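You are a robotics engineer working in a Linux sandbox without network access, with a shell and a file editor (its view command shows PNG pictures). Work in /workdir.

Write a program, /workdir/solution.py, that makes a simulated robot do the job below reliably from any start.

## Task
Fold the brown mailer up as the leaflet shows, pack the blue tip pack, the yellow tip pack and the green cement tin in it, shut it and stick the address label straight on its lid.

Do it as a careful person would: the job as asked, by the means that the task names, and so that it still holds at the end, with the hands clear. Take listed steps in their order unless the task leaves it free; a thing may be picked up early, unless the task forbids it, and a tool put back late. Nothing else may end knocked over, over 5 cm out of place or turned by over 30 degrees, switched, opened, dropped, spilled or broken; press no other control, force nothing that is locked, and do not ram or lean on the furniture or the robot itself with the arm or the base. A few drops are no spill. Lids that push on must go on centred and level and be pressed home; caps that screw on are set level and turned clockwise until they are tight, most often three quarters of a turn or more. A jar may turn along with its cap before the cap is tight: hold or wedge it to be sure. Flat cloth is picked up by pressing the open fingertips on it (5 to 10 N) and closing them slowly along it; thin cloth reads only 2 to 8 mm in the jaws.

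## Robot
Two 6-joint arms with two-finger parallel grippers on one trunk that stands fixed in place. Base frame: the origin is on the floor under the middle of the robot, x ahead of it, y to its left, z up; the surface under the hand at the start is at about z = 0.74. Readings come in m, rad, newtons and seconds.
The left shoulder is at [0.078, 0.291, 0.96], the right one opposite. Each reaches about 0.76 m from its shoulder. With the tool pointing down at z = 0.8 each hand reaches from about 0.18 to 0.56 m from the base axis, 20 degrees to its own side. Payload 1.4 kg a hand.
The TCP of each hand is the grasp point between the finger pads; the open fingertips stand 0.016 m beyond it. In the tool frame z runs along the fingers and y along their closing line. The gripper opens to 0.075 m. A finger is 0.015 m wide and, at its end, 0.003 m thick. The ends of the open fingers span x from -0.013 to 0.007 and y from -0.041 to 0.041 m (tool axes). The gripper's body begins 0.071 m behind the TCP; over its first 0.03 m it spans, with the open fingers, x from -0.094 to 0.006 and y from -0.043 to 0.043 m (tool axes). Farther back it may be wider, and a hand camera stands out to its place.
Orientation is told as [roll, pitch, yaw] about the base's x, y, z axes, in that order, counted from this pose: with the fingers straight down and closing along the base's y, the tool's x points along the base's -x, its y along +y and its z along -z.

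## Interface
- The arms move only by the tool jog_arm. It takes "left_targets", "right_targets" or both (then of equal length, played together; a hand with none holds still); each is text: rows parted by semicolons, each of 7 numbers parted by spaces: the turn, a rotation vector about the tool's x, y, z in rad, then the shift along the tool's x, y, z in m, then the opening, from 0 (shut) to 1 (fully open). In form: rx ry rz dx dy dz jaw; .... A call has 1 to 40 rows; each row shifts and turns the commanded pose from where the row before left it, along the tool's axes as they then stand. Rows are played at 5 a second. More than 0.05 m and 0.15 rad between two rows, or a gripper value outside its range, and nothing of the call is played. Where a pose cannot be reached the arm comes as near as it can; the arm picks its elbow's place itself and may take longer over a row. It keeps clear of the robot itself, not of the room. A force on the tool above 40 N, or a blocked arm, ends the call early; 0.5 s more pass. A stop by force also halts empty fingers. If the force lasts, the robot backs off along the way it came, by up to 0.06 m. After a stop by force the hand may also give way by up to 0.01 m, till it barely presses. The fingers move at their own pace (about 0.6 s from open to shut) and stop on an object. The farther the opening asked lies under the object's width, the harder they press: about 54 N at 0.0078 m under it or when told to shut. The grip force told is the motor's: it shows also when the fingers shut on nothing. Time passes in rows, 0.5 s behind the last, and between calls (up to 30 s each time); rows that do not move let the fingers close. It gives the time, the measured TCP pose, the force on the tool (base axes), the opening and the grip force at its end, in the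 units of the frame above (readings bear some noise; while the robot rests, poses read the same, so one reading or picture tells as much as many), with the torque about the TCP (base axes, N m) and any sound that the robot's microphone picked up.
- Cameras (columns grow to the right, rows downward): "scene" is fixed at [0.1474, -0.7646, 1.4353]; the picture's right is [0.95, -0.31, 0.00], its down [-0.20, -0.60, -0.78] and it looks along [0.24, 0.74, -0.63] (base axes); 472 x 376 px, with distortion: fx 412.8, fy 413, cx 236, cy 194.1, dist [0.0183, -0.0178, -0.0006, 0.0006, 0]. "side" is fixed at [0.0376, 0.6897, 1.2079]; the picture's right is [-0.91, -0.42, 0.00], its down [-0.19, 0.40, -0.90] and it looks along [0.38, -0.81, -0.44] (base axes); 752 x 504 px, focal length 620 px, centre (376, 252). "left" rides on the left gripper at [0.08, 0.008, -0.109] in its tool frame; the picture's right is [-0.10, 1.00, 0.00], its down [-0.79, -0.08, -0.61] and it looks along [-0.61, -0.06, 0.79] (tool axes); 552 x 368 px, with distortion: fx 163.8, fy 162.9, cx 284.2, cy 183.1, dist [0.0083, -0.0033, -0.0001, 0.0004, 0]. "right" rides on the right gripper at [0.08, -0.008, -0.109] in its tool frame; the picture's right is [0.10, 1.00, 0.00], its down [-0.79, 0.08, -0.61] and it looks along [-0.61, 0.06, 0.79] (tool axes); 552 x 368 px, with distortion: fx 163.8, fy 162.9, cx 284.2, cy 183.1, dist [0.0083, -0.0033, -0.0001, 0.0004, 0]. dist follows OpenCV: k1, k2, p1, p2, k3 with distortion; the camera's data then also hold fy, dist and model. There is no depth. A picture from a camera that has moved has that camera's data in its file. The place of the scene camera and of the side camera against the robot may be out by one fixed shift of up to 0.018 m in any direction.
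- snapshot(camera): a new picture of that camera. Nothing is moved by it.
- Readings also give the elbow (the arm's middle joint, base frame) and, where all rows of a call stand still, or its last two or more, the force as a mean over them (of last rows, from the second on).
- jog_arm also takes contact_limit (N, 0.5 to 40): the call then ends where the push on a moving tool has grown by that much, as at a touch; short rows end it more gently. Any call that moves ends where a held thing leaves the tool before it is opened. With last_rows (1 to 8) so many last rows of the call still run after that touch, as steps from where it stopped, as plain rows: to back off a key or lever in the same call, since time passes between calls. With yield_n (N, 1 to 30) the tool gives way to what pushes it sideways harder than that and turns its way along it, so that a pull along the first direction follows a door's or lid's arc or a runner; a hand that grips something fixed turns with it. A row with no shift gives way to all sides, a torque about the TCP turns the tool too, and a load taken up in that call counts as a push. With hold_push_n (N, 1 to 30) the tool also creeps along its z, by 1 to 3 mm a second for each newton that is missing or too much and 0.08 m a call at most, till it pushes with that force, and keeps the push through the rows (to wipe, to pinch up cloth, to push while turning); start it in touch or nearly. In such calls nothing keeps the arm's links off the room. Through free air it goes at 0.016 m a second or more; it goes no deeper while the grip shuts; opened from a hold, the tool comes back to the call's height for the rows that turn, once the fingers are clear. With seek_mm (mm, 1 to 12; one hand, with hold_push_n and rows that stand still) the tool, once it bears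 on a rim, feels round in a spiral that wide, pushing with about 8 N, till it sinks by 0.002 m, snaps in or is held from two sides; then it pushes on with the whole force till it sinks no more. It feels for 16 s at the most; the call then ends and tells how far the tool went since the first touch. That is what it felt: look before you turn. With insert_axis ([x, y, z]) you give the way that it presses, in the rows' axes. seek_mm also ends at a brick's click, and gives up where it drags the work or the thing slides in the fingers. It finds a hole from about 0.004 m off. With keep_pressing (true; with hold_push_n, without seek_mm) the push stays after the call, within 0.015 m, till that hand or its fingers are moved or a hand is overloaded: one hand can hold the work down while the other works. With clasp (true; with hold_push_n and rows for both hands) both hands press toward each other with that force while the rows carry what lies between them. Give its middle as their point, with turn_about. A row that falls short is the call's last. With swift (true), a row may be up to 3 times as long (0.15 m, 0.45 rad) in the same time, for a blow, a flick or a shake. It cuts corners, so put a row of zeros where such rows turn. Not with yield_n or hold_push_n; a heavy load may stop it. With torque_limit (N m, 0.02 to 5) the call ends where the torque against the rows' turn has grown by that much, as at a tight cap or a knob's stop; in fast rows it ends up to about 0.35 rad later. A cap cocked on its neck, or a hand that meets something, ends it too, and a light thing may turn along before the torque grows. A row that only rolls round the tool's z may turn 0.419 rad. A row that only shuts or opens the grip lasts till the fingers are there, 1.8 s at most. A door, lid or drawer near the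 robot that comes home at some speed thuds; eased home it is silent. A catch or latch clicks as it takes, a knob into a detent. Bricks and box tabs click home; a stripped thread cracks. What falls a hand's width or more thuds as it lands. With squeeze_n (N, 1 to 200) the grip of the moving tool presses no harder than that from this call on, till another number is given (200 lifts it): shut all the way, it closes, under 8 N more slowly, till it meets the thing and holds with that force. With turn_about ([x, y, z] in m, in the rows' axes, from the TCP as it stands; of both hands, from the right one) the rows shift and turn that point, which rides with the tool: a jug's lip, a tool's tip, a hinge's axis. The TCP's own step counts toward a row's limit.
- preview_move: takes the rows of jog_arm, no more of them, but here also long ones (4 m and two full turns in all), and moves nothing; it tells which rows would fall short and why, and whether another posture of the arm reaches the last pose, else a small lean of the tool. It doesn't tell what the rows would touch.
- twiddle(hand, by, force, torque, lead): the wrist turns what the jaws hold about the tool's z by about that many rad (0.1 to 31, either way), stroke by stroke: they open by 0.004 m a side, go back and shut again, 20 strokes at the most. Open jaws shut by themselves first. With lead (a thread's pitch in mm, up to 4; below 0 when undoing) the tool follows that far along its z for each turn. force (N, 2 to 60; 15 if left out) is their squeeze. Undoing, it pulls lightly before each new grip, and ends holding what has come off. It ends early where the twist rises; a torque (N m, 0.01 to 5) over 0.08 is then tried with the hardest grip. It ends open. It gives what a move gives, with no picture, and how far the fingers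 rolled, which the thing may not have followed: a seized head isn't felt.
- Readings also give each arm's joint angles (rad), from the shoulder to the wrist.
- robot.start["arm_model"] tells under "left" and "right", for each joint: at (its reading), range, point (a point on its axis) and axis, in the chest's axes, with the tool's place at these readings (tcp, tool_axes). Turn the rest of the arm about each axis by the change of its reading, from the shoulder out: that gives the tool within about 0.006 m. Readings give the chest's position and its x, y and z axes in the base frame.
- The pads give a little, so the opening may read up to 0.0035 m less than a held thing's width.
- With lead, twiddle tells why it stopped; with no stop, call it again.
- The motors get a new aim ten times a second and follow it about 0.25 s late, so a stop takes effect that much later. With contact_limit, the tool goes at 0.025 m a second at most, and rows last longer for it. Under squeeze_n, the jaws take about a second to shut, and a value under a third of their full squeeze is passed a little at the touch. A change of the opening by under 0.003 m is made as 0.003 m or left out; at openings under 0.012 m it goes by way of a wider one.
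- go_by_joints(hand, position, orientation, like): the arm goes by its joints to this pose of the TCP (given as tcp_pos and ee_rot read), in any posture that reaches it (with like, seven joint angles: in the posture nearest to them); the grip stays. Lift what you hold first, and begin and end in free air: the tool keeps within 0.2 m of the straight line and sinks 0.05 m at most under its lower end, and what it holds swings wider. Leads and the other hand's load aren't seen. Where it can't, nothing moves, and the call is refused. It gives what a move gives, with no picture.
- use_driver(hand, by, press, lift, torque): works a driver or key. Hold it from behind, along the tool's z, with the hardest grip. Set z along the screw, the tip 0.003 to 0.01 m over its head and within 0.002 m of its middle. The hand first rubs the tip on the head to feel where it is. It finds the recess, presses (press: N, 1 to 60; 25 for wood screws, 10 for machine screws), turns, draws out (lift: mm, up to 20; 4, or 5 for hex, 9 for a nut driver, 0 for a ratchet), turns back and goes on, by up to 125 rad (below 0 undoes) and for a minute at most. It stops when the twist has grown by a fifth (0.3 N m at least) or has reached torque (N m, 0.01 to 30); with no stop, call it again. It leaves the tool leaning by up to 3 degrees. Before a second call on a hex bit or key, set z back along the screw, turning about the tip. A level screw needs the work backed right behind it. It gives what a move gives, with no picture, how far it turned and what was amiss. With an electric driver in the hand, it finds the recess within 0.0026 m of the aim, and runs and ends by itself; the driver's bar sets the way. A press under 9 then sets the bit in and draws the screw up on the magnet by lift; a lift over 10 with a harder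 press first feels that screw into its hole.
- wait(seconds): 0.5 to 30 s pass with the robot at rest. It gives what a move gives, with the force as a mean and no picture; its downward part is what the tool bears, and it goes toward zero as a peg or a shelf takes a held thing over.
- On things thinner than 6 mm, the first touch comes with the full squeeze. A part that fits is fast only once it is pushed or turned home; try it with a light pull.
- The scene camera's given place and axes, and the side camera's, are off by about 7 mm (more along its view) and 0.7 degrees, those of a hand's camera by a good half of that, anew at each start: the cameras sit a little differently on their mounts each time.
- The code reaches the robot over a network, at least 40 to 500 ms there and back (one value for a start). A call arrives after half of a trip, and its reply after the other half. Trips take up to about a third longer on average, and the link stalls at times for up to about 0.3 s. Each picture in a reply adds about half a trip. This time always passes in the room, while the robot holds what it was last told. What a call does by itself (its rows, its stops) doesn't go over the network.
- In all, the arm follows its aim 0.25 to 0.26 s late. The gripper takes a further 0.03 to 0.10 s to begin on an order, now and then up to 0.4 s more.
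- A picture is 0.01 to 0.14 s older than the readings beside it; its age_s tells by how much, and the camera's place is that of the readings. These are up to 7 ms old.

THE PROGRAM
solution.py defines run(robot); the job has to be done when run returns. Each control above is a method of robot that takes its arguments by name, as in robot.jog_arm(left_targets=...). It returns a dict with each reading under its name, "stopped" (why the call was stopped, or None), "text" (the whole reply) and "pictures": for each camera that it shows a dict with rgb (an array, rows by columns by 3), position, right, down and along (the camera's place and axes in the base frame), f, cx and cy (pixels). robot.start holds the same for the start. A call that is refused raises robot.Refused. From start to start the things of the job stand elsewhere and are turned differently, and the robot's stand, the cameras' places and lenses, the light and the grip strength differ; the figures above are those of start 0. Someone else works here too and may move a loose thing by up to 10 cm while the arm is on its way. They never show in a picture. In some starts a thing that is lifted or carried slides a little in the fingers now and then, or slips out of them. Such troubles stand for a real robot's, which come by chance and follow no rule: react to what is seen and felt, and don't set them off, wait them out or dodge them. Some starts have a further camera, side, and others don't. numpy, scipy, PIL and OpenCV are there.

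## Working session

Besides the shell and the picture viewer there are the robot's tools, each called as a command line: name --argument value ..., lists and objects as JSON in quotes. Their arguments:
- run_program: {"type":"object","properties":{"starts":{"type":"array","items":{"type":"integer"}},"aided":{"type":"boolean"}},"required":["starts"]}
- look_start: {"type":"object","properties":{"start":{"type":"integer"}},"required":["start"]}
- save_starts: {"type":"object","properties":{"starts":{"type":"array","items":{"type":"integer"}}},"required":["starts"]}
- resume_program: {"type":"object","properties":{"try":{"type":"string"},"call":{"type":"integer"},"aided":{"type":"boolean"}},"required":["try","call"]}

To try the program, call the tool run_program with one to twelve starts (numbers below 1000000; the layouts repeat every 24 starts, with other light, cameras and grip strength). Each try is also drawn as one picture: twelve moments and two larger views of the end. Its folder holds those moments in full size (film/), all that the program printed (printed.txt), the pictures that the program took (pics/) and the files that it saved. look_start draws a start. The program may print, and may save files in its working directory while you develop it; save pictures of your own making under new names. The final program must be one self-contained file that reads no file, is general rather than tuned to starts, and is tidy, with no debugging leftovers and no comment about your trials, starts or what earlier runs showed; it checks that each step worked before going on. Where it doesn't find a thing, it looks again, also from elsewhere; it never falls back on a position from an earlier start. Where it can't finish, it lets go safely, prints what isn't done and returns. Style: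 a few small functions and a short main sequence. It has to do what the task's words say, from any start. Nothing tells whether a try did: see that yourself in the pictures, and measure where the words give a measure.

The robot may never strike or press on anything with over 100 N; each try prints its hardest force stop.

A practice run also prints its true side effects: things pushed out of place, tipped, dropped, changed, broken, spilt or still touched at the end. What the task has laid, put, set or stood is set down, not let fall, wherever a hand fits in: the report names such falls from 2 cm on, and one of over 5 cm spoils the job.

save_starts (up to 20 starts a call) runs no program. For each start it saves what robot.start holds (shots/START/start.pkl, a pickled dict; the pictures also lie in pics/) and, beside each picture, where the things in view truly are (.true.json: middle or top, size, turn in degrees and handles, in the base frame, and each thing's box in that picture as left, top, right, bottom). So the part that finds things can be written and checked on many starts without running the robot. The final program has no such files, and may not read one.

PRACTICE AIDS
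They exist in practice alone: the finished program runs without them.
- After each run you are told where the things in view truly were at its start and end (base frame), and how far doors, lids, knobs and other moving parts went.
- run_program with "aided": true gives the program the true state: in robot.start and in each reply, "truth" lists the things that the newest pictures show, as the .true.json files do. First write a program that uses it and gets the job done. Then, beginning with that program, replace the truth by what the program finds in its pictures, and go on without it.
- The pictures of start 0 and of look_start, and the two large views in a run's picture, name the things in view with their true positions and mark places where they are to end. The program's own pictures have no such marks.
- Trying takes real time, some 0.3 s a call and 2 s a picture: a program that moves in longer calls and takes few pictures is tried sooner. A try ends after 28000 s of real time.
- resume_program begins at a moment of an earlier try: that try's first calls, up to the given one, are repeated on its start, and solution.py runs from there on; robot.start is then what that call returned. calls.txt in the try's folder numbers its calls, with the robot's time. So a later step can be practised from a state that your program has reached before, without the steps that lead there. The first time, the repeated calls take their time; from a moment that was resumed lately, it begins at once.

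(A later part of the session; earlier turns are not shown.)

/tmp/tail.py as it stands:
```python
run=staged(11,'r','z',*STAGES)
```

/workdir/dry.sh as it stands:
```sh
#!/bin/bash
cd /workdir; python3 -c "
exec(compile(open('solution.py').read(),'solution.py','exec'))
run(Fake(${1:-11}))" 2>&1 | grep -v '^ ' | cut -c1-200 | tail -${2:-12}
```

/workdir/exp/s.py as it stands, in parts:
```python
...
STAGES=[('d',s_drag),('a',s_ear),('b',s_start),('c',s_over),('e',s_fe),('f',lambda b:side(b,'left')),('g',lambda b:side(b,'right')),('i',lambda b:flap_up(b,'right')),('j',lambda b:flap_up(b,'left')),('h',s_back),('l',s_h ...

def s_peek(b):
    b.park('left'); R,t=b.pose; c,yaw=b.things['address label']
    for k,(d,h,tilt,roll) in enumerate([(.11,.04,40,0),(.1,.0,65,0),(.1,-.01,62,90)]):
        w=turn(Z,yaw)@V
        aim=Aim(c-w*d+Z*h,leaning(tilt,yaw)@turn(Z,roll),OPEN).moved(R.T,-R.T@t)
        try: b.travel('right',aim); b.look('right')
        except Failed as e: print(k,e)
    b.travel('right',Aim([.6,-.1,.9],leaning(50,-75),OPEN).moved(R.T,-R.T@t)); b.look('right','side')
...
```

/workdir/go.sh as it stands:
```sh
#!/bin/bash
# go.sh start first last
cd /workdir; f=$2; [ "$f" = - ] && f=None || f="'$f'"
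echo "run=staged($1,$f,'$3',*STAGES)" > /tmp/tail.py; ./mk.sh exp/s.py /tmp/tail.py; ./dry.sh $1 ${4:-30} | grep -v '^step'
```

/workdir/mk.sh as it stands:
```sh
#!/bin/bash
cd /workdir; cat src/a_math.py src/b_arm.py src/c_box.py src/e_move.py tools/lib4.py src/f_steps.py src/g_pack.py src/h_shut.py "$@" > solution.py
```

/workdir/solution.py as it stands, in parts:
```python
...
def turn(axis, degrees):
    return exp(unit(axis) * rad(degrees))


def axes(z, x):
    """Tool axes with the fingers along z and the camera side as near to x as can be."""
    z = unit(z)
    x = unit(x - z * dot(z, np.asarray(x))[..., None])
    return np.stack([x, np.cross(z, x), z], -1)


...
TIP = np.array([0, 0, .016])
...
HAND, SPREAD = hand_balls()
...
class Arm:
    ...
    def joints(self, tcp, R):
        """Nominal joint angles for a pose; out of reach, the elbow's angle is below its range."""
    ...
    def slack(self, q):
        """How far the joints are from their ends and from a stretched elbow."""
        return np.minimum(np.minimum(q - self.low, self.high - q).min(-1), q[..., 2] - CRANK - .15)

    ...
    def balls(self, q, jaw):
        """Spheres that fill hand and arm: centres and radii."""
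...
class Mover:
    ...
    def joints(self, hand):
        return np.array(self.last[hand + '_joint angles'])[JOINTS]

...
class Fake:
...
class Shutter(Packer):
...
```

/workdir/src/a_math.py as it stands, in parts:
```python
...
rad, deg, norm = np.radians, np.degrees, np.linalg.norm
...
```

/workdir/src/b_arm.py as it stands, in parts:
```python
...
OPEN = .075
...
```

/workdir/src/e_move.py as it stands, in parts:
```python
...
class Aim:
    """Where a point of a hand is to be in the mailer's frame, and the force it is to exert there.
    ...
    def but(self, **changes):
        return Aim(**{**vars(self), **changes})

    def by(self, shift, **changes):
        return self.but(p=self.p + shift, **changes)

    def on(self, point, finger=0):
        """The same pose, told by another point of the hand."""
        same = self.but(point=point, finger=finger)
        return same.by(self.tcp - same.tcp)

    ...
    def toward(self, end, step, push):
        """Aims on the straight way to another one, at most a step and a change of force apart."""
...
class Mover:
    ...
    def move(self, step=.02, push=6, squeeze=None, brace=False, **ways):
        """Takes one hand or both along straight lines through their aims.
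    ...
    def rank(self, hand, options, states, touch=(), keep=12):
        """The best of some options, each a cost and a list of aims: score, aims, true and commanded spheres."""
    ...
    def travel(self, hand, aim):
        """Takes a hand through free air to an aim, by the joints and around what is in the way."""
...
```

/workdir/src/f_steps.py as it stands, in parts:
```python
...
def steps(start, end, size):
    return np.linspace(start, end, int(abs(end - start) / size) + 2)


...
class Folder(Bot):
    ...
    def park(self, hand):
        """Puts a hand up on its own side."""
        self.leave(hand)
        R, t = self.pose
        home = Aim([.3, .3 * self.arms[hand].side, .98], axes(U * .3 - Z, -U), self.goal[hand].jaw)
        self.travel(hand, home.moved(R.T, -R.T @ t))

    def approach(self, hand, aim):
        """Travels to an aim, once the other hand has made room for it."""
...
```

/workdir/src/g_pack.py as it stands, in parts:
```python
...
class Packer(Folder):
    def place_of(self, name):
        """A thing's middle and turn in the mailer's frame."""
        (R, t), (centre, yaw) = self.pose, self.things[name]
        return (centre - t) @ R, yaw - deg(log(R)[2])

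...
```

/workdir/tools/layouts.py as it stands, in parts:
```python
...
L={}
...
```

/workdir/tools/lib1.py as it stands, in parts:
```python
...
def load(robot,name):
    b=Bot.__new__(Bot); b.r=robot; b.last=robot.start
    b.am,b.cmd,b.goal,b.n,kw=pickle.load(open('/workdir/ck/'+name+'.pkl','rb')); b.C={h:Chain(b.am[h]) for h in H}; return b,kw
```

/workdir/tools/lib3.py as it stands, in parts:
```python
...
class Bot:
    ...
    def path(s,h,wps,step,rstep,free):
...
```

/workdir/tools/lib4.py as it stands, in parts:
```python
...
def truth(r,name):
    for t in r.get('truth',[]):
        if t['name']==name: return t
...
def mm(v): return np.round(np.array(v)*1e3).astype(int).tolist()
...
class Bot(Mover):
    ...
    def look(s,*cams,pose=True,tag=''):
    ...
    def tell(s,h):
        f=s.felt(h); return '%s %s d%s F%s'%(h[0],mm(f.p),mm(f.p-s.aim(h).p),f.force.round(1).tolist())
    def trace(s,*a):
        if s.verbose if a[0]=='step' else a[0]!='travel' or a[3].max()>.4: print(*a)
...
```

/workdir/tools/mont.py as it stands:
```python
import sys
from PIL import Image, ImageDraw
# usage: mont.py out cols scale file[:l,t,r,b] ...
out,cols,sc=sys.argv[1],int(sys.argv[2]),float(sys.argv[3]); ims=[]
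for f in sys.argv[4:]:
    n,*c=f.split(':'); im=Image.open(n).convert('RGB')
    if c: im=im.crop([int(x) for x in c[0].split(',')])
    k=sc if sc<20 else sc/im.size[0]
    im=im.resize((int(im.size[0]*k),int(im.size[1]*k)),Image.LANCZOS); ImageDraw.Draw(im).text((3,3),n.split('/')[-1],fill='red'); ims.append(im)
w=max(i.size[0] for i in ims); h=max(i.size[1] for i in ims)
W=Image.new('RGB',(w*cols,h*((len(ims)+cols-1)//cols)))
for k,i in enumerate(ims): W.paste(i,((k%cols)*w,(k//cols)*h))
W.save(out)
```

resume_program --try "runs/084_start11" --call 439 --aided true

```text
start 11: the program ran to its end; ended at 781 s after 10 calls; force stops 0; side effects: none; picture: runs/085_start11/film.png
truly, at the start (base frame, m): brown mailer middle [0.421, -0.001, 0.741], turned -98.0 degrees; blue tip pack middle [0.369, 0.274, 0.749], turned -116.0 degrees; brown mailer inside top [0.425, -0.001, 0.743], turned -98.0 degrees; yellow tip pack middle [0.551, 0.285, 0.749], turned 166.0 degrees; green cement tin middle [0.632, 0.184, 0.748], turned 66.0 degrees; address label middle [0.54, -0.367, 0.815], turned -99.0 degrees; brown mailer right front ear middle [0.313, -0.107, 0.741], turned to -0.0 degrees (shut 90.0, open 0.0); brown mailer right outer wall middle [0.402, -0.135, 0.741], turned to -0.0 degrees (shut 90.0, open 0.0); brown mailer right wall top middle [0.396, -0.174, 0.741], turned to 0.0 degrees (shut 90.0, open 0.0); brown mailer right inner wall middle [0.391, -0.213, 0.741], turned to 0.0 degrees (shut 90.0, open 0.0); brown mailer front wall middle [0.329, 0.012, 0.741], turned to -0.0 degrees (shut 90.0, open 0.0); brown mailer right back ear middle [0.495, -0.133, 0.741], turned to 0.0 degrees (shut 90.0, open 0.0); brown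 mailer back wall middle [0.513, -0.014, 0.741], turned to -0.0 degrees (shut 90.0, open 0.0); brown mailer left front ear middle [0.347, 0.131, 0.741], turned to -0.0 degrees (shut 90.0, open 0.0); brown mailer right lid wing middle [0.587, -0.139, 0.741], turned to 0.0 degrees (shut 90.0, open 0.0); brown mailer left outer wall middle [0.439, 0.133, 0.741], turned to -0.0 degrees (shut 90.0, open 0.0)
truly, at the end (base frame, m): brown mailer middle [0.415, -0.002, 0.741], turned -87.0 degrees; address label middle [0.54, -0.367, 0.815], turned -99.0 degrees; brown mailer right wall top middle [0.42, -0.097, 0.815], turned to 89.9 degrees (shut 90.0, open 0.0); brown mailer back wall middle [0.471, 0.001, 0.778], turned to 91.0 degrees (shut 90.0, open 0.0); brown mailer right lid wing middle [0.421, -0.089, 0.785], turned to 89.2 degrees (shut 90.0, open 0.0); brown mailer right outer wall middle [0.42, -0.1, 0.778], turned to 89.6 degrees (shut 90.0, open 0.0); brown mailer right inner wall middle [0.419, -0.093, 0.779], turned to 89.6 degrees (shut 90.0, open 0.0); brown mailer lid middle [0.415, -0.002, 0.812], turned to 91.1 degrees (shut 90.0, open 0.0); brown mailer left wall top middle [0.411, 0.093, 0.815], turned to 90.3 degrees (shut 90.0, open 0.0); brown mailer tuck flap middle [0.361, -0.004, 0.777], turned to 88.5 degrees (shut 90.0, open 0.0); brown mailer front wall middle [0.358, -0.005, 0.778], turned to 89.3 degrees (shut 90.0, open 0.0); brown mailer left lid wing middle [0.413, 0.085, 0.785], turned to 89.2 degrees (shut 90.0, open 0.0); brown mailer left inner wall middle [0.411, 0.089, 0.779], turned to 89.1 degrees (shut 90.0, open 0.0); brown mailer left outer wall middle [0.411, 0.097, 0.778], turned to 89.6 degrees (shut 90.0, open 0.0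); label feeder middle [0.565, -0.371, 0.777], turned -99.0 degrees; brown mailer left front ear middle [0.379, 0.092, 0.777], turned to 89.5 degrees (shut 90.0, open 0.0)
truly, parts that move: brown mailer right front ear turns from 90 (shut) to 0 (open) degrees: -0 at the start, -0 to -0 on the way, -0 at the end; brown mailer right outer wall turns from 90 (shut) to 0 (open) degrees: -0 at the start, -0 to 89.6 on the way, 89.6 at the end; brown mailer right wall top turns from 90 (shut) to 0 (open) degrees: 0 at the start, 0 to 89.9 on the way, 89.9 at the end; brown mailer right inner wall turns from 90 (shut) to 0 (open) degrees: 0 at the start, 0 to 89.6 on the way, 89.6 at the end; brown mailer front wall turns from 90 (shut) to 0 (open) degrees: -0 at the start, -0 to 89.4 on the way, 89.3 at the end; brown mailer right back ear turns from 90 (shut) to 0 (open) degrees: 0 at the start, 0 to 0 on the way, 0 at the end; brown mailer back wall turns from 90 (shut) to 0 (open) degrees: -0 at the start, -0 to 91.1 on the way, 91 at the end; brown mailer left front ear turns from 90 (shut) to 0 (open) degrees: -0 at the start, -0 to 89.5 on the way, 89.5 at the end
  ([0.415, -0.002, 0.741], -87.0, 0)
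  
  
  
CK z 449
```

```bash
cd /workdir && python3 tools/mont.py v/a.png 2 1.2 $(ls runs/085_start11/pics/*right.png | tail -4); ls v | head -40
```

```text
a.png
b.png
f016_start10.png
f016_start11.png
f016_start20.png
f017_start0.png
f017_start11.png
f017_start5.png
f10.png
f11.png
f20.png
flat.png
layouts.png
m.png
scenes0.png
scenes1.png
t.png
```

View /workdir/v/a.png

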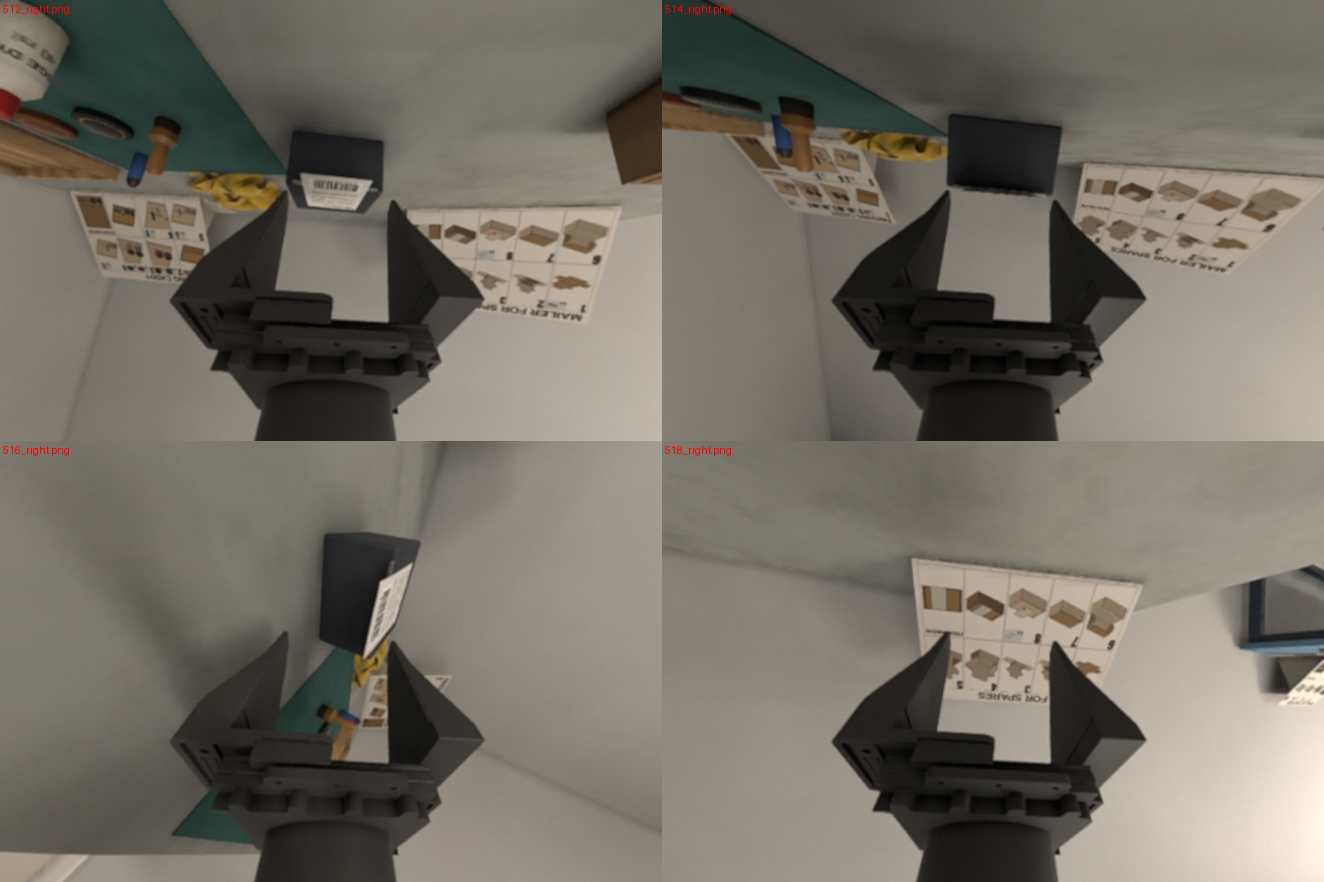

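```bash
cd /workdir && python3 - <<'E'
import cv2,numpy as np
a=cv2.imread('runs/085_start11/pics/516_right.png')[60:200,250:370]; a=cv2.resize(np.clip(a*1.8,0,255).astype('u1'),None,fx=3.5,fy=3.5,interpolation=cv2.INTER_CUBIC)
b=cv2.imread('runs/085_start11/pics/518_right.png')[90:230,200:410]; b=cv2.resize(b[::-1,::-1],None,fx=3.5,fy=3.5,interpolation=cv2.INTER_CUBIC)
cv2.imwrite('v/a.png',np.hstack([a,b]))
E
ls runs/00*/pics/*.png | wc -l; ls runs | head -8
```

```text
56
003_start0
004_start11
005_start11
006_start11
007_start6
008_start11
009_start11
010_start11
```

View /workdir/v/a.png

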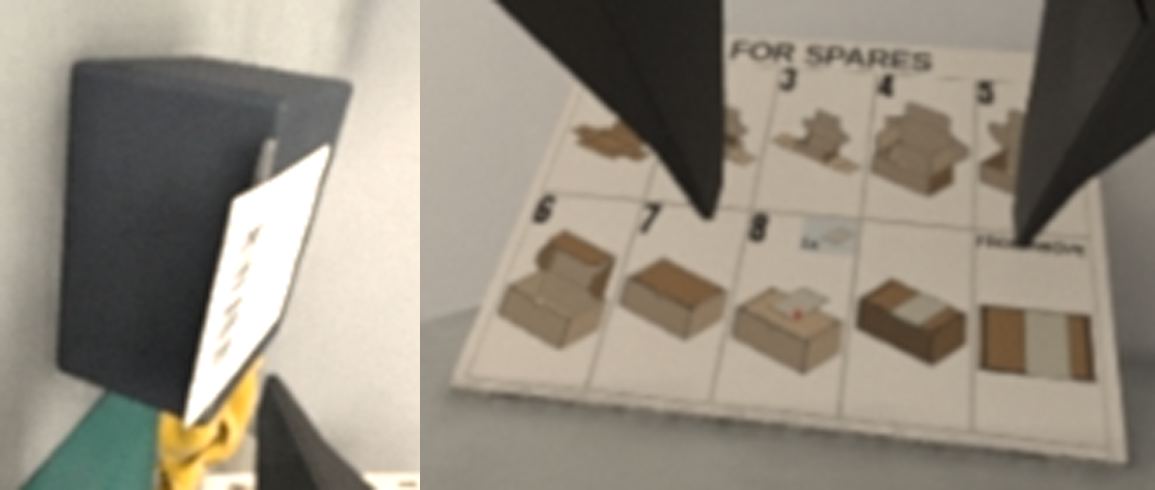

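```bash
cd /workdir && python3 - <<'E'
import cv2,numpy as np,glob,json,pickle
# find pictures from hand cameras that look roughly level toward +x (leaflet close-ups)
for f in sorted(glob.glob('runs/0[01]*/pics/*.json')):
    if 'true' in f: continue
    j=json.load(open(f))
    if ('left' in f or 'right' in f) and j['position'][0]>.45 and j['along'][0]>.6: print(f,np.round(j['position'],2),np.round(j['along'],2))
E
python3 - <<'E'
import cv2,numpy as np,pickle
T=[]
for s in range(24):
    st=pickle.load(open(f'/workdir/shots/{s}/start.pkl','rb'))
    print(s,{k:(v['rgb'].shape[1],np.round(v['position'],2).tolist()) for k,v in st['pictures'].items() if k in('scene','side')})
E
```

```text
runs/003_start0/pics/007_right.json [ 0.53 -0.19  0.89] [ 0.95 -0.11  0.29]
0 {'scene': (472, [0.15, -0.76, 1.44]), 'side': (752, [0.04, 0.69, 1.21])}
1 {'scene': (472, [0.13, -0.85, 1.4]), 'side': (752, [0.19, 0.71, 1.1])}
2 {'scene': (472, [0.44, -0.78, 1.39]), 'side': (752, [-0.01, 0.96, 1.35])}
3 {'scene': (472, [0.36, 0.5, 1.66]), 'side': (752, [-0.09, -0.74, 1.25])}
4 {'scene': (472, [0.1, -0.96, 1.74]), 'side': (752, [0.19, -0.9, 1.15])}
5 {'scene': (472, [0.28, 0.67, 1.41]), 'side': (752, [0.12, -0.91, 1.19])}
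6 {'scene': (472, [0.17, 0.65, 1.36]), 'side': (752, [0.08, -0.81, 1.11])}
7 {'scene': (472, [0.54, 0.79, 1.52]), 'side': (752, [-0.09, -0.71, 1.08])}
8 {'scene': (472, [0.23, -0.77, 1.37]), 'side': (752, [0.46, 0.88, 1.28])}
9 {'scene': (472, [-0.04, -0.98, 1.6]), 'side': (752, [0.68, -0.88, 1.22])}
10 {'scene': (472, [0.42, 0.66, 1.46]), 'side': (752, [0.17, -0.74, 1.17])}
11 {'scene': (472, [0.77, -0.52, 1.61]), 'side': (752, [0.56, -0.87, 1.09])}
12 {'scene': (472, [0.65, 0.68, 1.54]), 'side': (752, [-0.03, -0.71, 1.22])}
13 {'scene': (472, [0.65, 0.68, 1.51]), 'side': (752, [-0.04, 0.72, 1.25])}
14 {'scene': (472, [0.33, -0.62, 1.38]), 'side': (752, [0.24, 0.88, 1.08])}
15 {'scene': (472, [-0.02, -1.01, 1.56]), 'side': (752, [-0.21, 0.98, 1.37])}
16 {'scene': (472, [0.25, 0.7, 1.46]), 'side': (752, [0.24, -0.76, 1.16])}
17 {'scene': (472, [0.41, -0.75, 1.49]), 'side': (752, [0.06, 0.77, 1.08])}
18 {'scene': (472, [0.09, -0.42, 1.66]), 'side': (752, [-0.06, 0.68, 1.1])}
19 {'scene': (472, [0.07, -1.03, 1.61]), 'side': (752, [0.22, 0.89, 1.11])}
20 {'scene': (472, [-0.06, 0.96, 1.53]), 'side': (752, [0.35, -0.84, 1.23])}
21 {'scene': (472, [0.07, -0.79, 1.4]), 'side': (752, [0.69, 1.33, 1.12])}
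22 {'scene': (472, [0.16, 0.8, 1.78]), 'side': (752, [0.2, -0.9, 1.07])}
23 {'scene': (472, [0.07, -0.96, 1.57]), 'side': (752, [-0.12, 1.58, 1.38])}
```

```bash
cd /workdir && python3 - <<'E'
import cv2,numpy as np,pickle
T=[]
for s in (3,4,5,6,7,10,12,14,17,18):
    c=pickle.load(open(f'/workdir/shots/{s}/start.pkl','rb'))['pictures']['side']
    yy,xx=np.mgrid[:130,:300]; P=np.stack([.76+0*yy,.35-xx/400,1.0-yy/450],-1)-c['position']; z=P@np.array(c['along'])
    im=cv2.remap(np.ascontiguousarray(c['rgb'][...,::-1]),(c['f']*(P@np.array(c['right']))/z+c['cx']).astype('f4'),(c['f']*(P@np.array(c['down']))/z+c['cy']).astype('f4'),cv2.INTER_CUBIC)
    im=cv2.resize(im,None,fx=2,fy=2,interpolation=cv2.INTER_CUBIC); cv2.putText(im,str(s),(3,20),0,.7,(0,0,255)); T.append(im)
cv2.imwrite('v/a.png',np.vstack([np.hstack(T[i:i+2]) for i in range(0,10,2)]))
E
```

```text
(no output)
```

View /workdir/v/a.png

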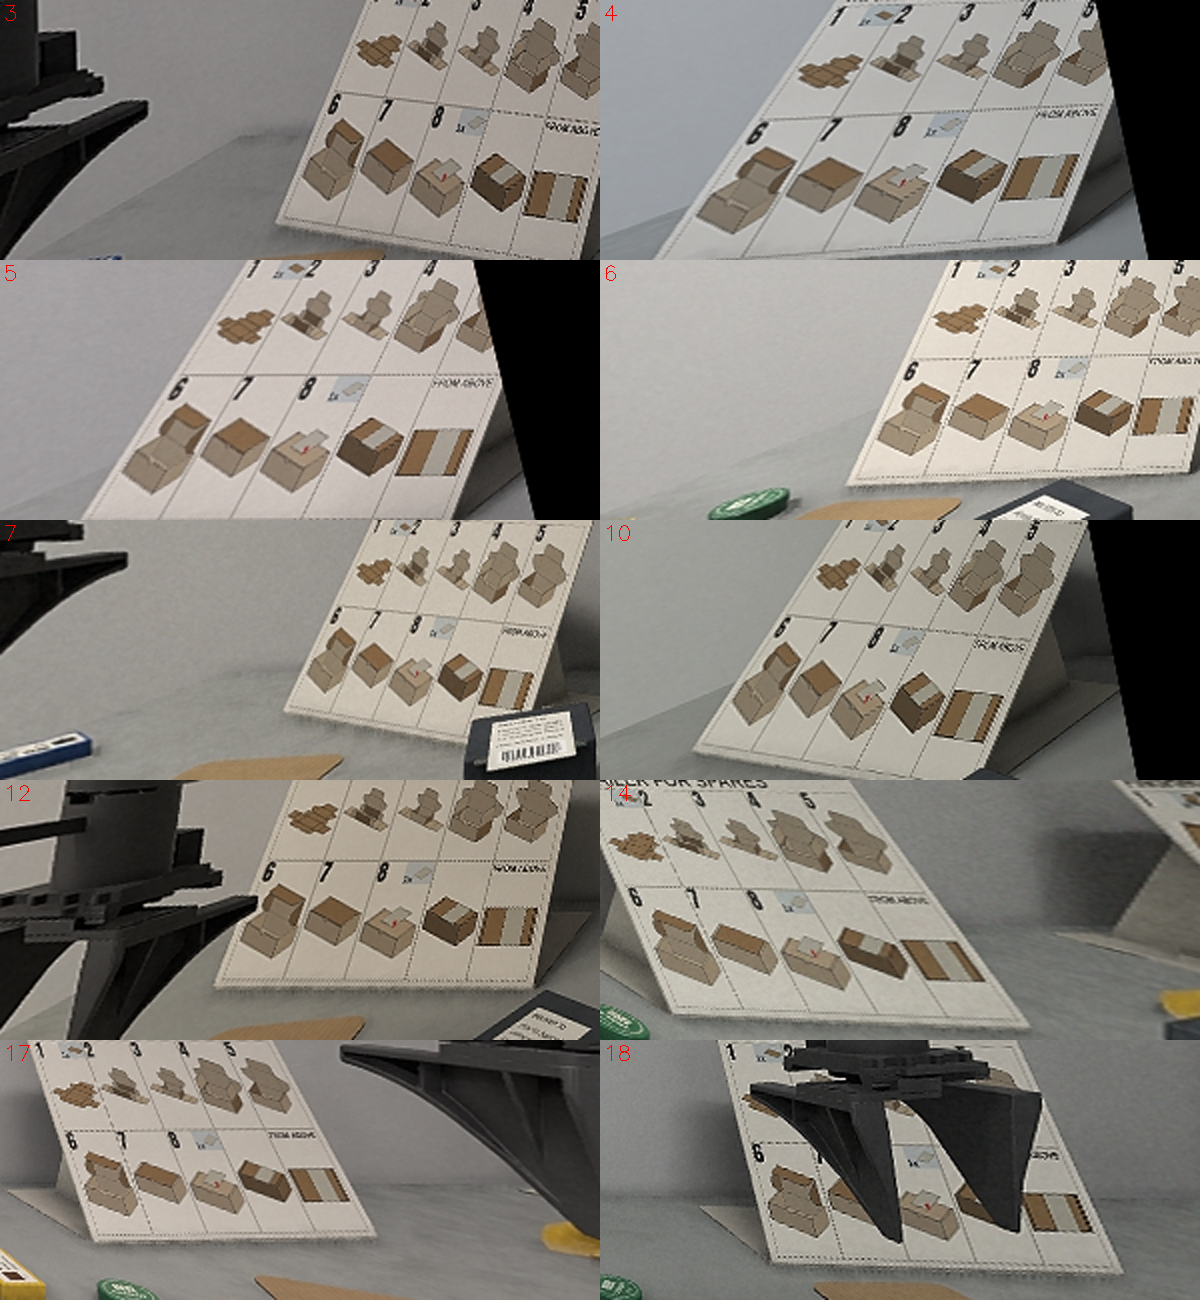

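```bash
cd /workdir; cat > /tmp/t1.py <<'E'
import sys; sys.path[:0]=['/workdir','/workdir/tools']
from solution import *
from layouts import L
b=Shutter(Fake(11),11,'r'); arm=b.arms['right']; arm.error=np.zeros(12)
def ok(c,yaw,psi,kap,flip):
    F=turn(Z,yaw); P=F@turn(U,-kap)@turn(Z,psi)
    R=P@axes(V,U*flip); tip=np.array(c)+F@V*(-.045)
    q=arm.joints(tip-R@TIP,R); q2=arm.joints(tip-R@TIP-R[:,2]*.03,R)
    if min(arm.slack(q),arm.slack(q2))<.08: return False
    cs,r=arm.balls(q2,.02); n=len(HAND)
    return (cs[:,2]-r).min()>.745 and (np.maximum(cs[:n,0]-.17,cs[:n,2]-.85)-r[:n]).min()>0
def row(c,yaw):
    return ' '.join('%2s'%next((k for k in range(0,91,5) if ok(c,yaw,psi,k,1) or ok(c,yaw,psi,k,-1)),'-') for psi in range(-90,91,15))
print(list(range(-90,91,15)))
for s in sorted(L,key=lambda s:L[s]['address label']['centre'][0] if 'address label' in L[s] else 9):
    t=L[s].get('address label')
    if t: print('%2d %.2f %.2f %4d |'%(s,*t['centre'][:2],t['yaw']),row(t['centre'],t['yaw']))
for x,y in (.38,0),(.42,0),(.42,-.08),(.42,.06): print('box',x,y,'      |',row([x,y-.02,.82],-90))
E
python3 /tmp/t1.py
```

```text
[-90, -75, -60, -45, -30, -15, 0, 15, 30, 45, 60, 75, 90]
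21 0.27 -0.39  -87 |  -  -  - 75 75 65 55 60 75 80  -  -  -
 5 0.27 -0.39  -78 |  -  -  -  - 75 60 55 60 60 65  -  -  -
15 0.28 -0.30  -68 |  -  -  -  - 75 65 50 50 50 25 45  -  -
 0 0.30 -0.39 -101 |  -  - 30 35 50 60 60 55 70 70 75  -  -
 4 0.34 -0.37  -90 |  -  - 25 35 50 60 50 45 35 40 35  -  -
 1 0.36 -0.48  -68 |  -  - 80 60 35 30 25 25 55  -  -  -  -
16 0.39 -0.27  -78 |  -  - 25 25 30 50 45 25 20 15 30  -  -
 3 0.45 -0.47  -85 |  - 40 30 35 30 20 15 10 10  -  -  -  -
18 0.47 -0.32  -78 |  -  - 20 20 25 30 25 15 10 10  -  -  -
 8 0.48 -0.37 -121 |  -  -  - 20 10 10 20 25 30 30 25 25  -
22 0.49 -0.34  -86 |  -  - 15 15 20 25 25 15 10 10 35  -  -
 2 0.51 -0.36  -84 |  - 25 20 20 25 25 20 15 10 10  -  -  -
19 0.52 -0.43  -83 |  - 25 25 25 25 20 15 10 10 20  -  -  -
17 0.54 -0.33  -97 |  -  - 15 10 15 20 25 20 15 15 15  -  -
11 0.54 -0.37  -99 |  -  - 15 15 15 20 25 20 15 15 15  -  -
20 0.54 -0.31  -99 |  -  -  - 10 15 15 20 25 20 15 15  -  -
13 0.55 -0.37 -109 |  -  -  - 10 15 15 20 25 20 20 15  -  -
 6 0.55 -0.33 -113 |  -  -  - 10 10 10 15 20 25 20 25 20  -
10 0.55 -0.28 -105 |  -  -  - 10 10 10 15 20 25 20 20 20  -
12 0.57 -0.38 -115 |  -  -  - 10 10 15 15 20 20 20 15 15  -
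23 0.57 -0.35  -58 |  - 40 30 25 20 10 10 10 25  -  -  -  -
 9 0.58 -0.43 -115 |  -  -  - 10 10 15 15 20 15 20 15  -  -
14 0.60 -0.20  -81 |  -  - 15 15 15 15 20 15 15 15 15  -  -
 7 0.62 -0.38  -65 |  - 25 25 20 15 10 10 10 10  -  -  -  -
box 0.38 0       |  -  -  -  - 25 25 30 25 25 35 45 55  -
box 0.42 0       |  -  -  -  - 20 20 20 20 25 30 35 45  -
box 0.42 -0.08       |  -  -  -  - 10 20 20 20 35 35 30 40  -
box 0.42 0.06       |  -  -  -  -  - 20 20 25 20 25 35 45  -
```

```bash
cd /workdir && cat > src/i_label.py <<'E'


# ---------------------------------------------------------------- the label

LABEL, BITE = np.array([.076, .114]), .012


def slanting(yaw, pitch):
    """Tool axes with one finger above the other, pointing ahead and down."""
    return turn(Z, yaw) @ turn(U, -pitch) @ axes(V, U)


class Labeller(Shutter):
    def take_label(self, pitches=range(25, 71, 5)):
        """Lifts the label's free end with the lower finger, pinches it and peels the label off."""
        centre, yaw = self.place_of('address label')
        way = turn(Z, yaw) @ V
        edge = centre - way * LABEL[1] / 2

        def at(pitch, lift, jaw):
            R = slanting(yaw, pitch)
            shift = .03 * (way * (1 - np.cos(rad(lift))) + Z * np.sin(rad(lift)))
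            return Aim(edge + shift, R, jaw, point=TIP - BITE * Z, finger=-np.sign(R[2, 1]))

        def below(pitch):
            return at(pitch, 0, min((.02 + BITE * np.sin(rad(pitch))) / np.cos(rad(pitch)), OPEN)).by(-Z * .008)
        options = [(pitch / 100, [below(pitch).by(-way * .025), below(pitch), at(pitch, pitch, 0)]) for pitch in pitches]
        best = self.rank('right', options, [{}])[0]
        pitch = pitches[best.index]; self.trace('label', pitch, best.margins)
        start = below(pitch)
        self.approach('right', start.by(-way * .025 + Z * .03))
        self.move(right=[start.by(-way * .025), start], step=.01); self.trace('below', self.tell('right')); self.look('right', 'side')
        self.move(right=[at(pitch, a, start.jaw) for a in steps(0, .6 * pitch, 8)], step=.004); self.look('right', 'side')
        held = at(pitch, .7 * pitch, 0)
        self.move(right=held.but(jaw=start.jaw).toward(held, 1, 1) + [held] * 3, squeeze=20)
        self.trace('pinch', self.last['right_width'], self.tell('right')); self.look('right', 'side')
        for k in 1, 2, 3:
            self.move(right=held.by(k * (way * .008 + Z * .03)), step=.008); self.trace('peel', self.tell('right')); self.look('right', 'side')

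    def hover(self, height, pitch, dv=0):
        return Aim([.02, -LABEL[1] / 2 + BITE + dv, .076 + height], slanting(0, pitch))
E
sed -i 's#src/h_shut.py#src/h_shut.py src/i_label.py#' mk.sh; sed -i 's/b=Shutter(/b=Labeller(/' tools/lib4.py; python3 - <<'E'
p='exp/s.py'; s=open(p).read()
s=s[:s.index('def s_peek')]+'''def lab(b,c):
    t=truth(b.robot.snapshot(camera=c),'address label'); print('label',t and (mm(b.place_of('address label')[0]),t['centre'],t['yaw'],t['tilt'],t['foot_top_z']))
def s_take(b):
    b.park('left'); b.take_label(); lab(b,'side')
    b.travel('right',b.hover(.08,28)); b.look('right','side','left'); lab(b,'side')
STAGES+=[('s',s_take)]
'''
open(p,'w').write(s)
E
./go.sh 11 r s
```

```text
label 25 [0.209 0.054 0.118 0.145 7.784]
below r [359, 50, 67] d[0, 0, 0] F[0.0, 0.0, 0.0]
pinch 0.075 r [360, 51, 84] d[0, 0, 0] F[0.0, 0.0, 0.0]
peel r [361, 59, 114] d[0, 0, 0] F[0.0, 0.0, 0.0]
peel r [363, 67, 144] d[0, 0, 0] F[0.0, 0.0, 0.0]
peel r [364, 75, 174] d[0, 0, 0] F[0.0, 0.0, 0.0]
label ([371, 106, 75], [0.54, -0.367, 0.815], -99.0, 0, [0.814, 0.816])
label ([371, 106, 75], [0.54, -0.367, 0.815], -99.0, 0, [0.814, 0.816])
CK s 450
```

resume_program --try "runs/084_start11" --call 439 --aided true

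```text
start 11: the program ran to its end; ended at 786 s after 26 calls; force stops 0; side effects: parcel label is still touched; picture: runs/086_start11/film.png
truly, at the start (base frame, m): brown mailer middle [0.421, -0.001, 0.741], turned -98.0 degrees; blue tip pack middle [0.369, 0.274, 0.749], turned -116.0 degrees; brown mailer inside top [0.425, -0.001, 0.743], turned -98.0 degrees; yellow tip pack middle [0.551, 0.285, 0.749], turned 166.0 degrees; green cement tin middle [0.632, 0.184, 0.748], turned 66.0 degrees; address label middle [0.54, -0.367, 0.815], turned -99.0 degrees; brown mailer right front ear middle [0.313, -0.107, 0.741], turned to -0.0 degrees (shut 90.0, open 0.0); brown mailer right outer wall middle [0.402, -0.135, 0.741], turned to -0.0 degrees (shut 90.0, open 0.0); brown mailer right wall top middle [0.396, -0.174, 0.741], turned to 0.0 degrees (shut 90.0, open 0.0); brown mailer right inner wall middle [0.391, -0.213, 0.741], turned to 0.0 degrees (shut 90.0, open 0.0); brown mailer front wall middle [0.329, 0.012, 0.741], turned to -0.0 degrees (shut 90.0, open 0.0); brown mailer right back ear middle [0.495, -0.133, 0.741], turned to 0.0 degrees (shut 90.0, open 0.0); brown mailer back wall middle [0.513, -0.014, 0.741], turned to -0.0 degrees (shut 90.0, open 0.0); brown mailer left front ear middle [0.347, 0.131, 0.741], turned to -0.0 degrees (shut 90.0, open 0.0); brown mailer right lid wing middle [0.587, -0.139, 0.741], turned to 0.0 degrees (shut 90.0, open 0.0); brown mailer left outer wall middle [0.439, 0.133, 0.741], turned to -0.0 degrees (shut 90.0, open 0.0)
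truly, at the end (base frame, m): address label middle [0.405, -0.023, 0.866], turned -87.0 degrees; brown mailer lid middle [0.415, -0.002, 0.812], turned to 91.1 degrees (shut 90.0, open 0.0); brown mailer front wall middle [0.358, -0.005, 0.778], turned to 89.3 degrees (shut 90.0, open 0.0); brown mailer tuck flap middle [0.361, -0.004, 0.777], turned to 88.5 degrees (shut 90.0, open 0.0); brown mailer right wall top middle [0.42, -0.097, 0.815], turned to 89.9 degrees (shut 90.0, open 0.0); brown mailer right lid wing middle [0.421, -0.089, 0.785], turned to 89.2 degrees (shut 90.0, open 0.0); brown mailer right front ear middle [0.388, -0.098, 0.777], turned to 89.5 degrees (shut 90.0, open 0.0); brown mailer right inner wall middle [0.419, -0.093, 0.779], turned to 89.6 degrees (shut 90.0, open 0.0); brown mailer left wall top middle [0.411, 0.093, 0.815], turned to 90.3 degrees (shut 90.0, open 0.0); brown mailer right outer wall middle [0.42, -0.1, 0.778], turned to 89.6 degrees (shut 90.0, open 0.0); brown mailer back wall middle [0.471, 0.001, 0.778], turned to 91.0 degrees (shut 90.0, open 0.0); brown mailer left lid wing middle [0.413, 0.085, 0.785], turned to 89.2 degrees (shut 90.0, open 0.0); brown mailer left inner wall middle [0.411, 0.089, 0.779], turned to 89.1 degrees (shut 90.0, open 0.0); brown mailer left outer wall middle [0.411, 0.097, 0.778], turned to 89.6 degrees (shut 90.0, open 0.0); label feeder middle [0.565, -0.371, 0.777], turned -99.0 degrees
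truly, parts that move: brown mailer right front ear turns from 90 (shut) to 0 (open) degrees: -0 at the start, -0 to 89.5 on the way, 89.5 at the end; brown mailer right outer wall turns from 90 (shut) to 0 (open) degrees: -0 at the start, -0 to 89.6 on the way, 89.6 at the end; brown mailer right wall top turns from 90 (shut) to 0 (open) degrees: 0 at the start, 0 to 89.9 on the way, 89.9 at the end; brown mailer right inner wall turns from 90 (shut) to 0 (open) degrees: 0 at the start, 0 to 89.6 on the way, 89.6 at the end; brown mailer front wall turns from 90 (shut) to 0 (open) degrees: -0 at the start, -0 to 89.3 on the way, 89.3 at the end; brown mailer right back ear turns from 90 (shut) to 0 (open) degrees: 0 at the start, 0 to 0 on the way, 0 at the end; brown mailer back wall turns from 90 (shut) to 0 (open) degrees: -0 at the start, -0 to 91 on the way, 91 at the end; brown mailer left front ear turns from 90 (shut) to 0 (open) degrees: -0 at the start, -0 to -0 on the way, -0 at the end
label 25 [0.209 0.054 0.118 0.145 7.784]
below r [361, 50, 67] d[2, 0, 0] F[-0.9, -1.7, 1.3]
  ([0.415, -0.002, 0.741], -87.0, 0)
  
pinch 0.0004 r [362, 53, 90] d[3, 2, 6] F[-0.4, -1.0, -0.3]
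  
peel r [363, 59, 114] d[2, 0, 0] F[-0.9, -2.2, 1.4]
  
peel r [365, 67, 144] d[2, 0, 0] F[-1.0, -2.1, 1.4]
  
peel r [366, 74, 174] d[1, 0, 0] F[-0.4, -1.0, 0.8]
  
label ([373, 119, 141], [0.553, -0.368, 0.881], -99.0, 39, [0.848, 0.914])
  
label ([20, -11, 126], [0.405, -0.023, 0.866], -87.0, 42, [0.831, 0.902])
CK s 465
```

```bash
cd /workdir && P=runs/086_start11/pics; ls $P | grep -E 'png' | tail -17 | tr '\n' ' '; python3 tools/mont.py v/a.png 4 330 $(ls $P/*side.png | tail -9 | head -6| sed 's/$/:220,250,520,500/') $(ls $P/*side.png | tail -1| sed 's/$/:180,110,480,360/') $(ls $P/*left.png | tail -1| sed 's/$/:0,0,440,367/') $(ls $P/*right.png | tail -7 | sed -n '1p;3p;6p;7p'| sed 's/$/:130,20,430,270/')
```

```text
514_right.png 515_side.png 517_right.png 518_side.png 520_right.png 521_side.png 523_right.png 524_side.png 526_right.png 527_side.png 529_right.png 530_side.png 531_side.png 533_right.png 534_side.png 535_left.png 536_side.png 
```

View /workdir/v/a.png

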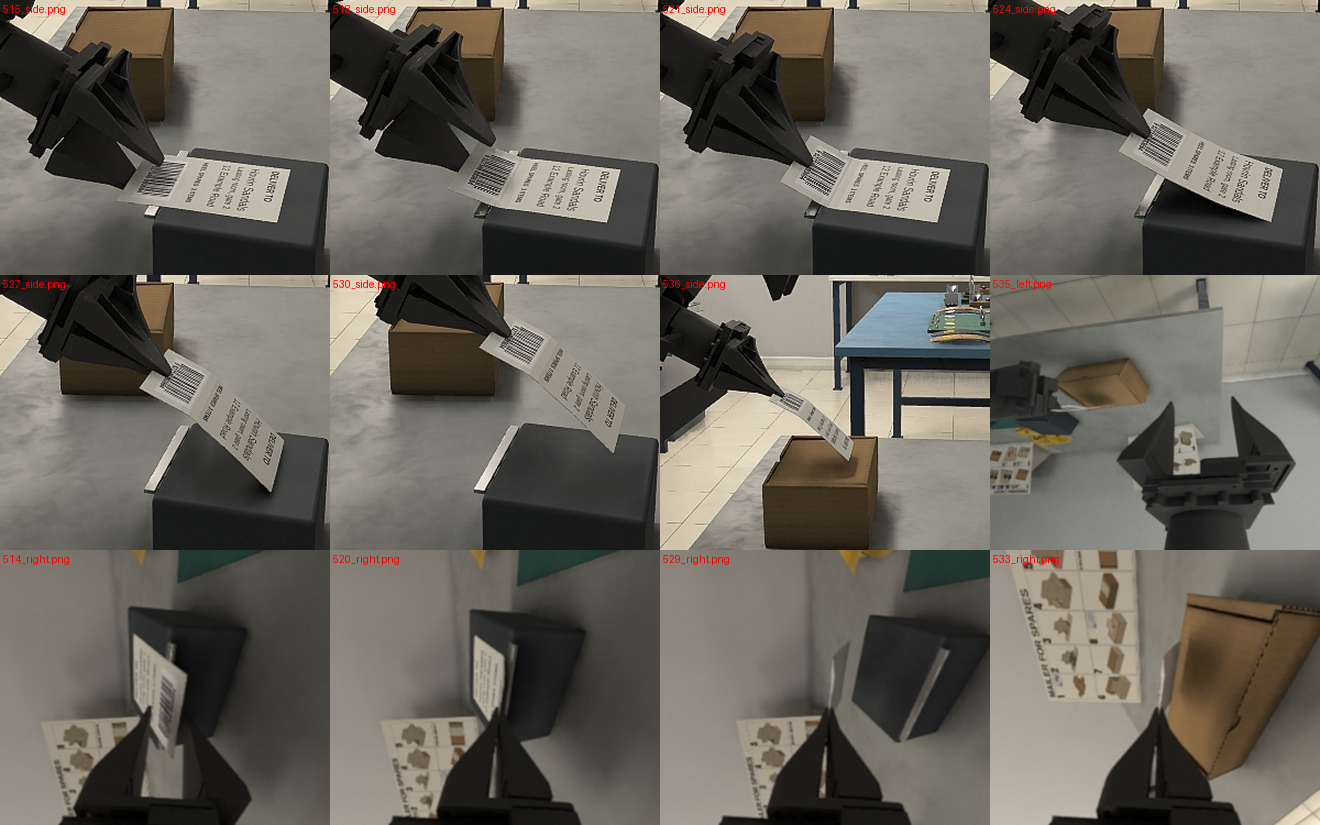

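```bash
cd /workdir; python3 - <<'E'
p='src/i_label.py'; s=open(p).read()
s+='''
    def laid(self, pitch, slope, far=LABEL[1] / 2):
        """The pinch when the label's far edge is on the lid and its body slopes up from there."""
        rise = lambda a: Z * np.sin(rad(a)) - V * np.cos(rad(a))
        return Aim([.02, far, .0765] + .084 * rise(slope) + (.03 - BITE) * rise(pitch), slanting(0, pitch))
'''
open(p,'w').write(s)
p='exp/s.py'; s=open(p).read()
s+='''def s_lay(b):
    b.move(right=[b.laid(25,39,.045).by(Z*.01),b.laid(25,39,.045),b.laid(25,32,.045)],step=.004); b.look('side'); lab(b,'side'); print(b.tell('right'))
    b.move(right=[b.laid(25,20,.05),b.laid(25,12,.057)],step=.004); lab(b,'side'); print(b.tell('right'))
    b.move(right=[b.laid(25,-1)],step=.004); lab(b,'side'); print(b.tell('right'))
    a=b.laid(25,-1).on(TIP,-np.sign(slanting(0,25)[2,1]))
    b.move(right=[a.but(jaw=.012)]*2); lab(b,'side')
    b.move(right=[a.by(-V*.04,jaw=.012)],step=.004); lab(b,'side'); print(b.tell('right'))
    b.move(right=a.by(-V*.05+Z*.07,jaw=.03)); b.look('right')
STAGES+=[('t',s_lay)]
'''
open(p,'w').write(s)
E
./go.sh 11 s t 2
```

```text
r [20, -83, 83] d[0, 0, 0] F[0.0, 0.0, 0.0]
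CK t 476
```

resume_program --try "runs/086_start11" --call 465 --aided true

```text
start 11: the program ran to its end; ended at 799 s after 13 calls; force stops 0; side effects: none; picture: runs/087_start11/film.png
truly, at the start (base frame, m): brown mailer middle [0.421, -0.001, 0.741], turned -98.0 degrees; blue tip pack middle [0.369, 0.274, 0.749], turned -116.0 degrees; brown mailer inside top [0.425, -0.001, 0.743], turned -98.0 degrees; yellow tip pack middle [0.551, 0.285, 0.749], turned 166.0 degrees; green cement tin middle [0.632, 0.184, 0.748], turned 66.0 degrees; address label middle [0.54, -0.367, 0.815], turned -99.0 degrees; brown mailer right front ear middle [0.313, -0.107, 0.741], turned to -0.0 degrees (shut 90.0, open 0.0); brown mailer right outer wall middle [0.402, -0.135, 0.741], turned to -0.0 degrees (shut 90.0, open 0.0); brown mailer right wall top middle [0.396, -0.174, 0.741], turned to 0.0 degrees (shut 90.0, open 0.0); brown mailer right inner wall middle [0.391, -0.213, 0.741], turned to 0.0 degrees (shut 90.0, open 0.0); brown mailer front wall middle [0.329, 0.012, 0.741], turned to -0.0 degrees (shut 90.0, open 0.0); brown mailer right back ear middle [0.495, -0.133, 0.741], turned to 0.0 degrees (shut 90.0, open 0.0); brown mailer back wall middle [0.513, -0.014, 0.741], turned to -0.0 degrees (shut 90.0, open 0.0); brown mailer left front ear middle [0.347, 0.131, 0.741], turned to -0.0 degrees (shut 90.0, open 0.0); brown mailer right lid wing middle [0.587, -0.139, 0.741], turned to 0.0 degrees (shut 90.0, open 0.0); brown mailer left outer wall middle [0.439, 0.133, 0.741], turned to -0.0 degrees (shut 90.0, open 0.0)
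truly, at the end (base frame, m): brown mailer middle [0.347, -0.016, 0.741], turned -106.0 degrees; brown mailer inside top [0.351, -0.017, 0.743], turned -106.0 degrees; address label middle [0.341, -0.034, 0.815], turned -105.0 degrees; brown mailer lid middle [0.347, -0.016, 0.813], turned to 90.9 degrees (shut 90.0, open 0.0); brown mailer right wall top middle [0.321, -0.107, 0.815], turned to 89.9 degrees (shut 90.0, open 0.0); brown mailer tuck flap middle [0.295, -0.001, 0.778], turned to 88.7 degrees (shut 90.0, open 0.0); brown mailer front wall middle [0.292, 0.0, 0.778], turned to 89.3 degrees (shut 90.0, open 0.0); brown mailer right lid wing middle [0.325, -0.1, 0.785], turned to 89.2 degrees (shut 90.0, open 0.0); brown mailer left wall top middle [0.373, 0.076, 0.815], turned to 90.3 degrees (shut 90.0, open 0.0); brown mailer right inner wall middle [0.322, -0.104, 0.779], turned to 89.6 degrees (shut 90.0, open 0.0); brown mailer right front ear middle [0.291, -0.099, 0.777], turned to 89.5 degrees (shut 90.0, open 0.0); brown mailer right outer wall middle [0.32, -0.111, 0.778], turned to 89.6 degrees (shut 90.0, open 0.0); brown mailer back wall middle [0.401, -0.031, 0.778], turned to 91.0 degrees (shut 90.0, open 0.0); brown mailer left lid wing middle [0.372, 0.068, 0.786], turned to 89.2 degrees (shut 90.0, open 0.0); brown mailer left inner wall middle [0.372, 0.072, 0.779], turned to 89.2 degrees (shut 90.0, open 0.0); brown mailer left outer wall middle [0.374, 0.079, 0.778], turned to 89.6 degrees (shut 90.0, open 0.0)
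truly, parts that move: brown mailer right front ear turns from 90 (shut) to 0 (open) degrees: -0 at the start, -0 to 89.5 on the way, 89.5 at the end; brown mailer right outer wall turns from 90 (shut) to 0 (open) degrees: -0 at the start, -0 to 89.6 on the way, 89.6 at the end; brown mailer right wall top turns from 90 (shut) to 0 (open) degrees: 0 at the start, 0 to 89.9 on the way, 89.9 at the end; brown mailer right inner wall turns from 90 (shut) to 0 (open) degrees: 0 at the start, 0 to 89.6 on the way, 89.6 at the end; brown mailer front wall turns from 90 (shut) to 0 (open) degrees: -0 at the start, -0 to 89.3 on the way, 89.3 at the end; brown mailer right back ear turns from 90 (shut) to 0 (open) degrees: 0 at the start, 0 to 0 on the way, 0 at the end; brown mailer back wall turns from 90 (shut) to 0 (open) degrees: -0 at the start, -0 to 91 on the way, 91 at the end; brown mailer left front ear turns from 90 (shut) to 0 (open) degrees: -0 at the start, -0 to -0 on the way, -0 at the end
  ([0.415, -0.002, 0.741], -87.0, 0)
label ([20, -4, 105], [0.412, -0.022, 0.845], -87.0, 33, [0.816, 0.874])
r [21, -42, 128] d[1, 0, -1] F[-0.2, -0.7, 1.0]
label ([20, -4, 105], [0.418, -0.018, 0.832], -87.0, 17, [0.816, 0.849])
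r [19, -41, 103] d[-1, 0, 2] F[0.1, -0.2, 0.1]
label ([20, -4, 105], [0.417, -0.021, 0.822], -87.0, 2, [0.813, 0.83])
r [20, -44, 84] d[0, -1, 1] F[0.4, -0.1, -0.3]
label ([20, -4, 105], [0.416, -0.02, 0.82], -87.0, 0, [0.814, 0.826])
label ([20, -4, 105], [0.38, -0.03, 0.821], -93.0, 9, [0.815, 0.828])
r [21, -83, 82] d[1, 0, 0] F[0.3, -1.2, 0.6]
  ([0.347, -0.016, 0.741], -106.0, 0)
CK t 478
```

```bash
cd /workdir && P=runs/087_start11/pics; python3 tools/mont.py v/a.png 3 440 $(ls $P/*side.png | tail -5| sed 's/$/:170,170,450,380/') $(ls $P/*right.png | tail -1| sed 's/$/:130,20,530,320/')
```

```text
(no output)
```

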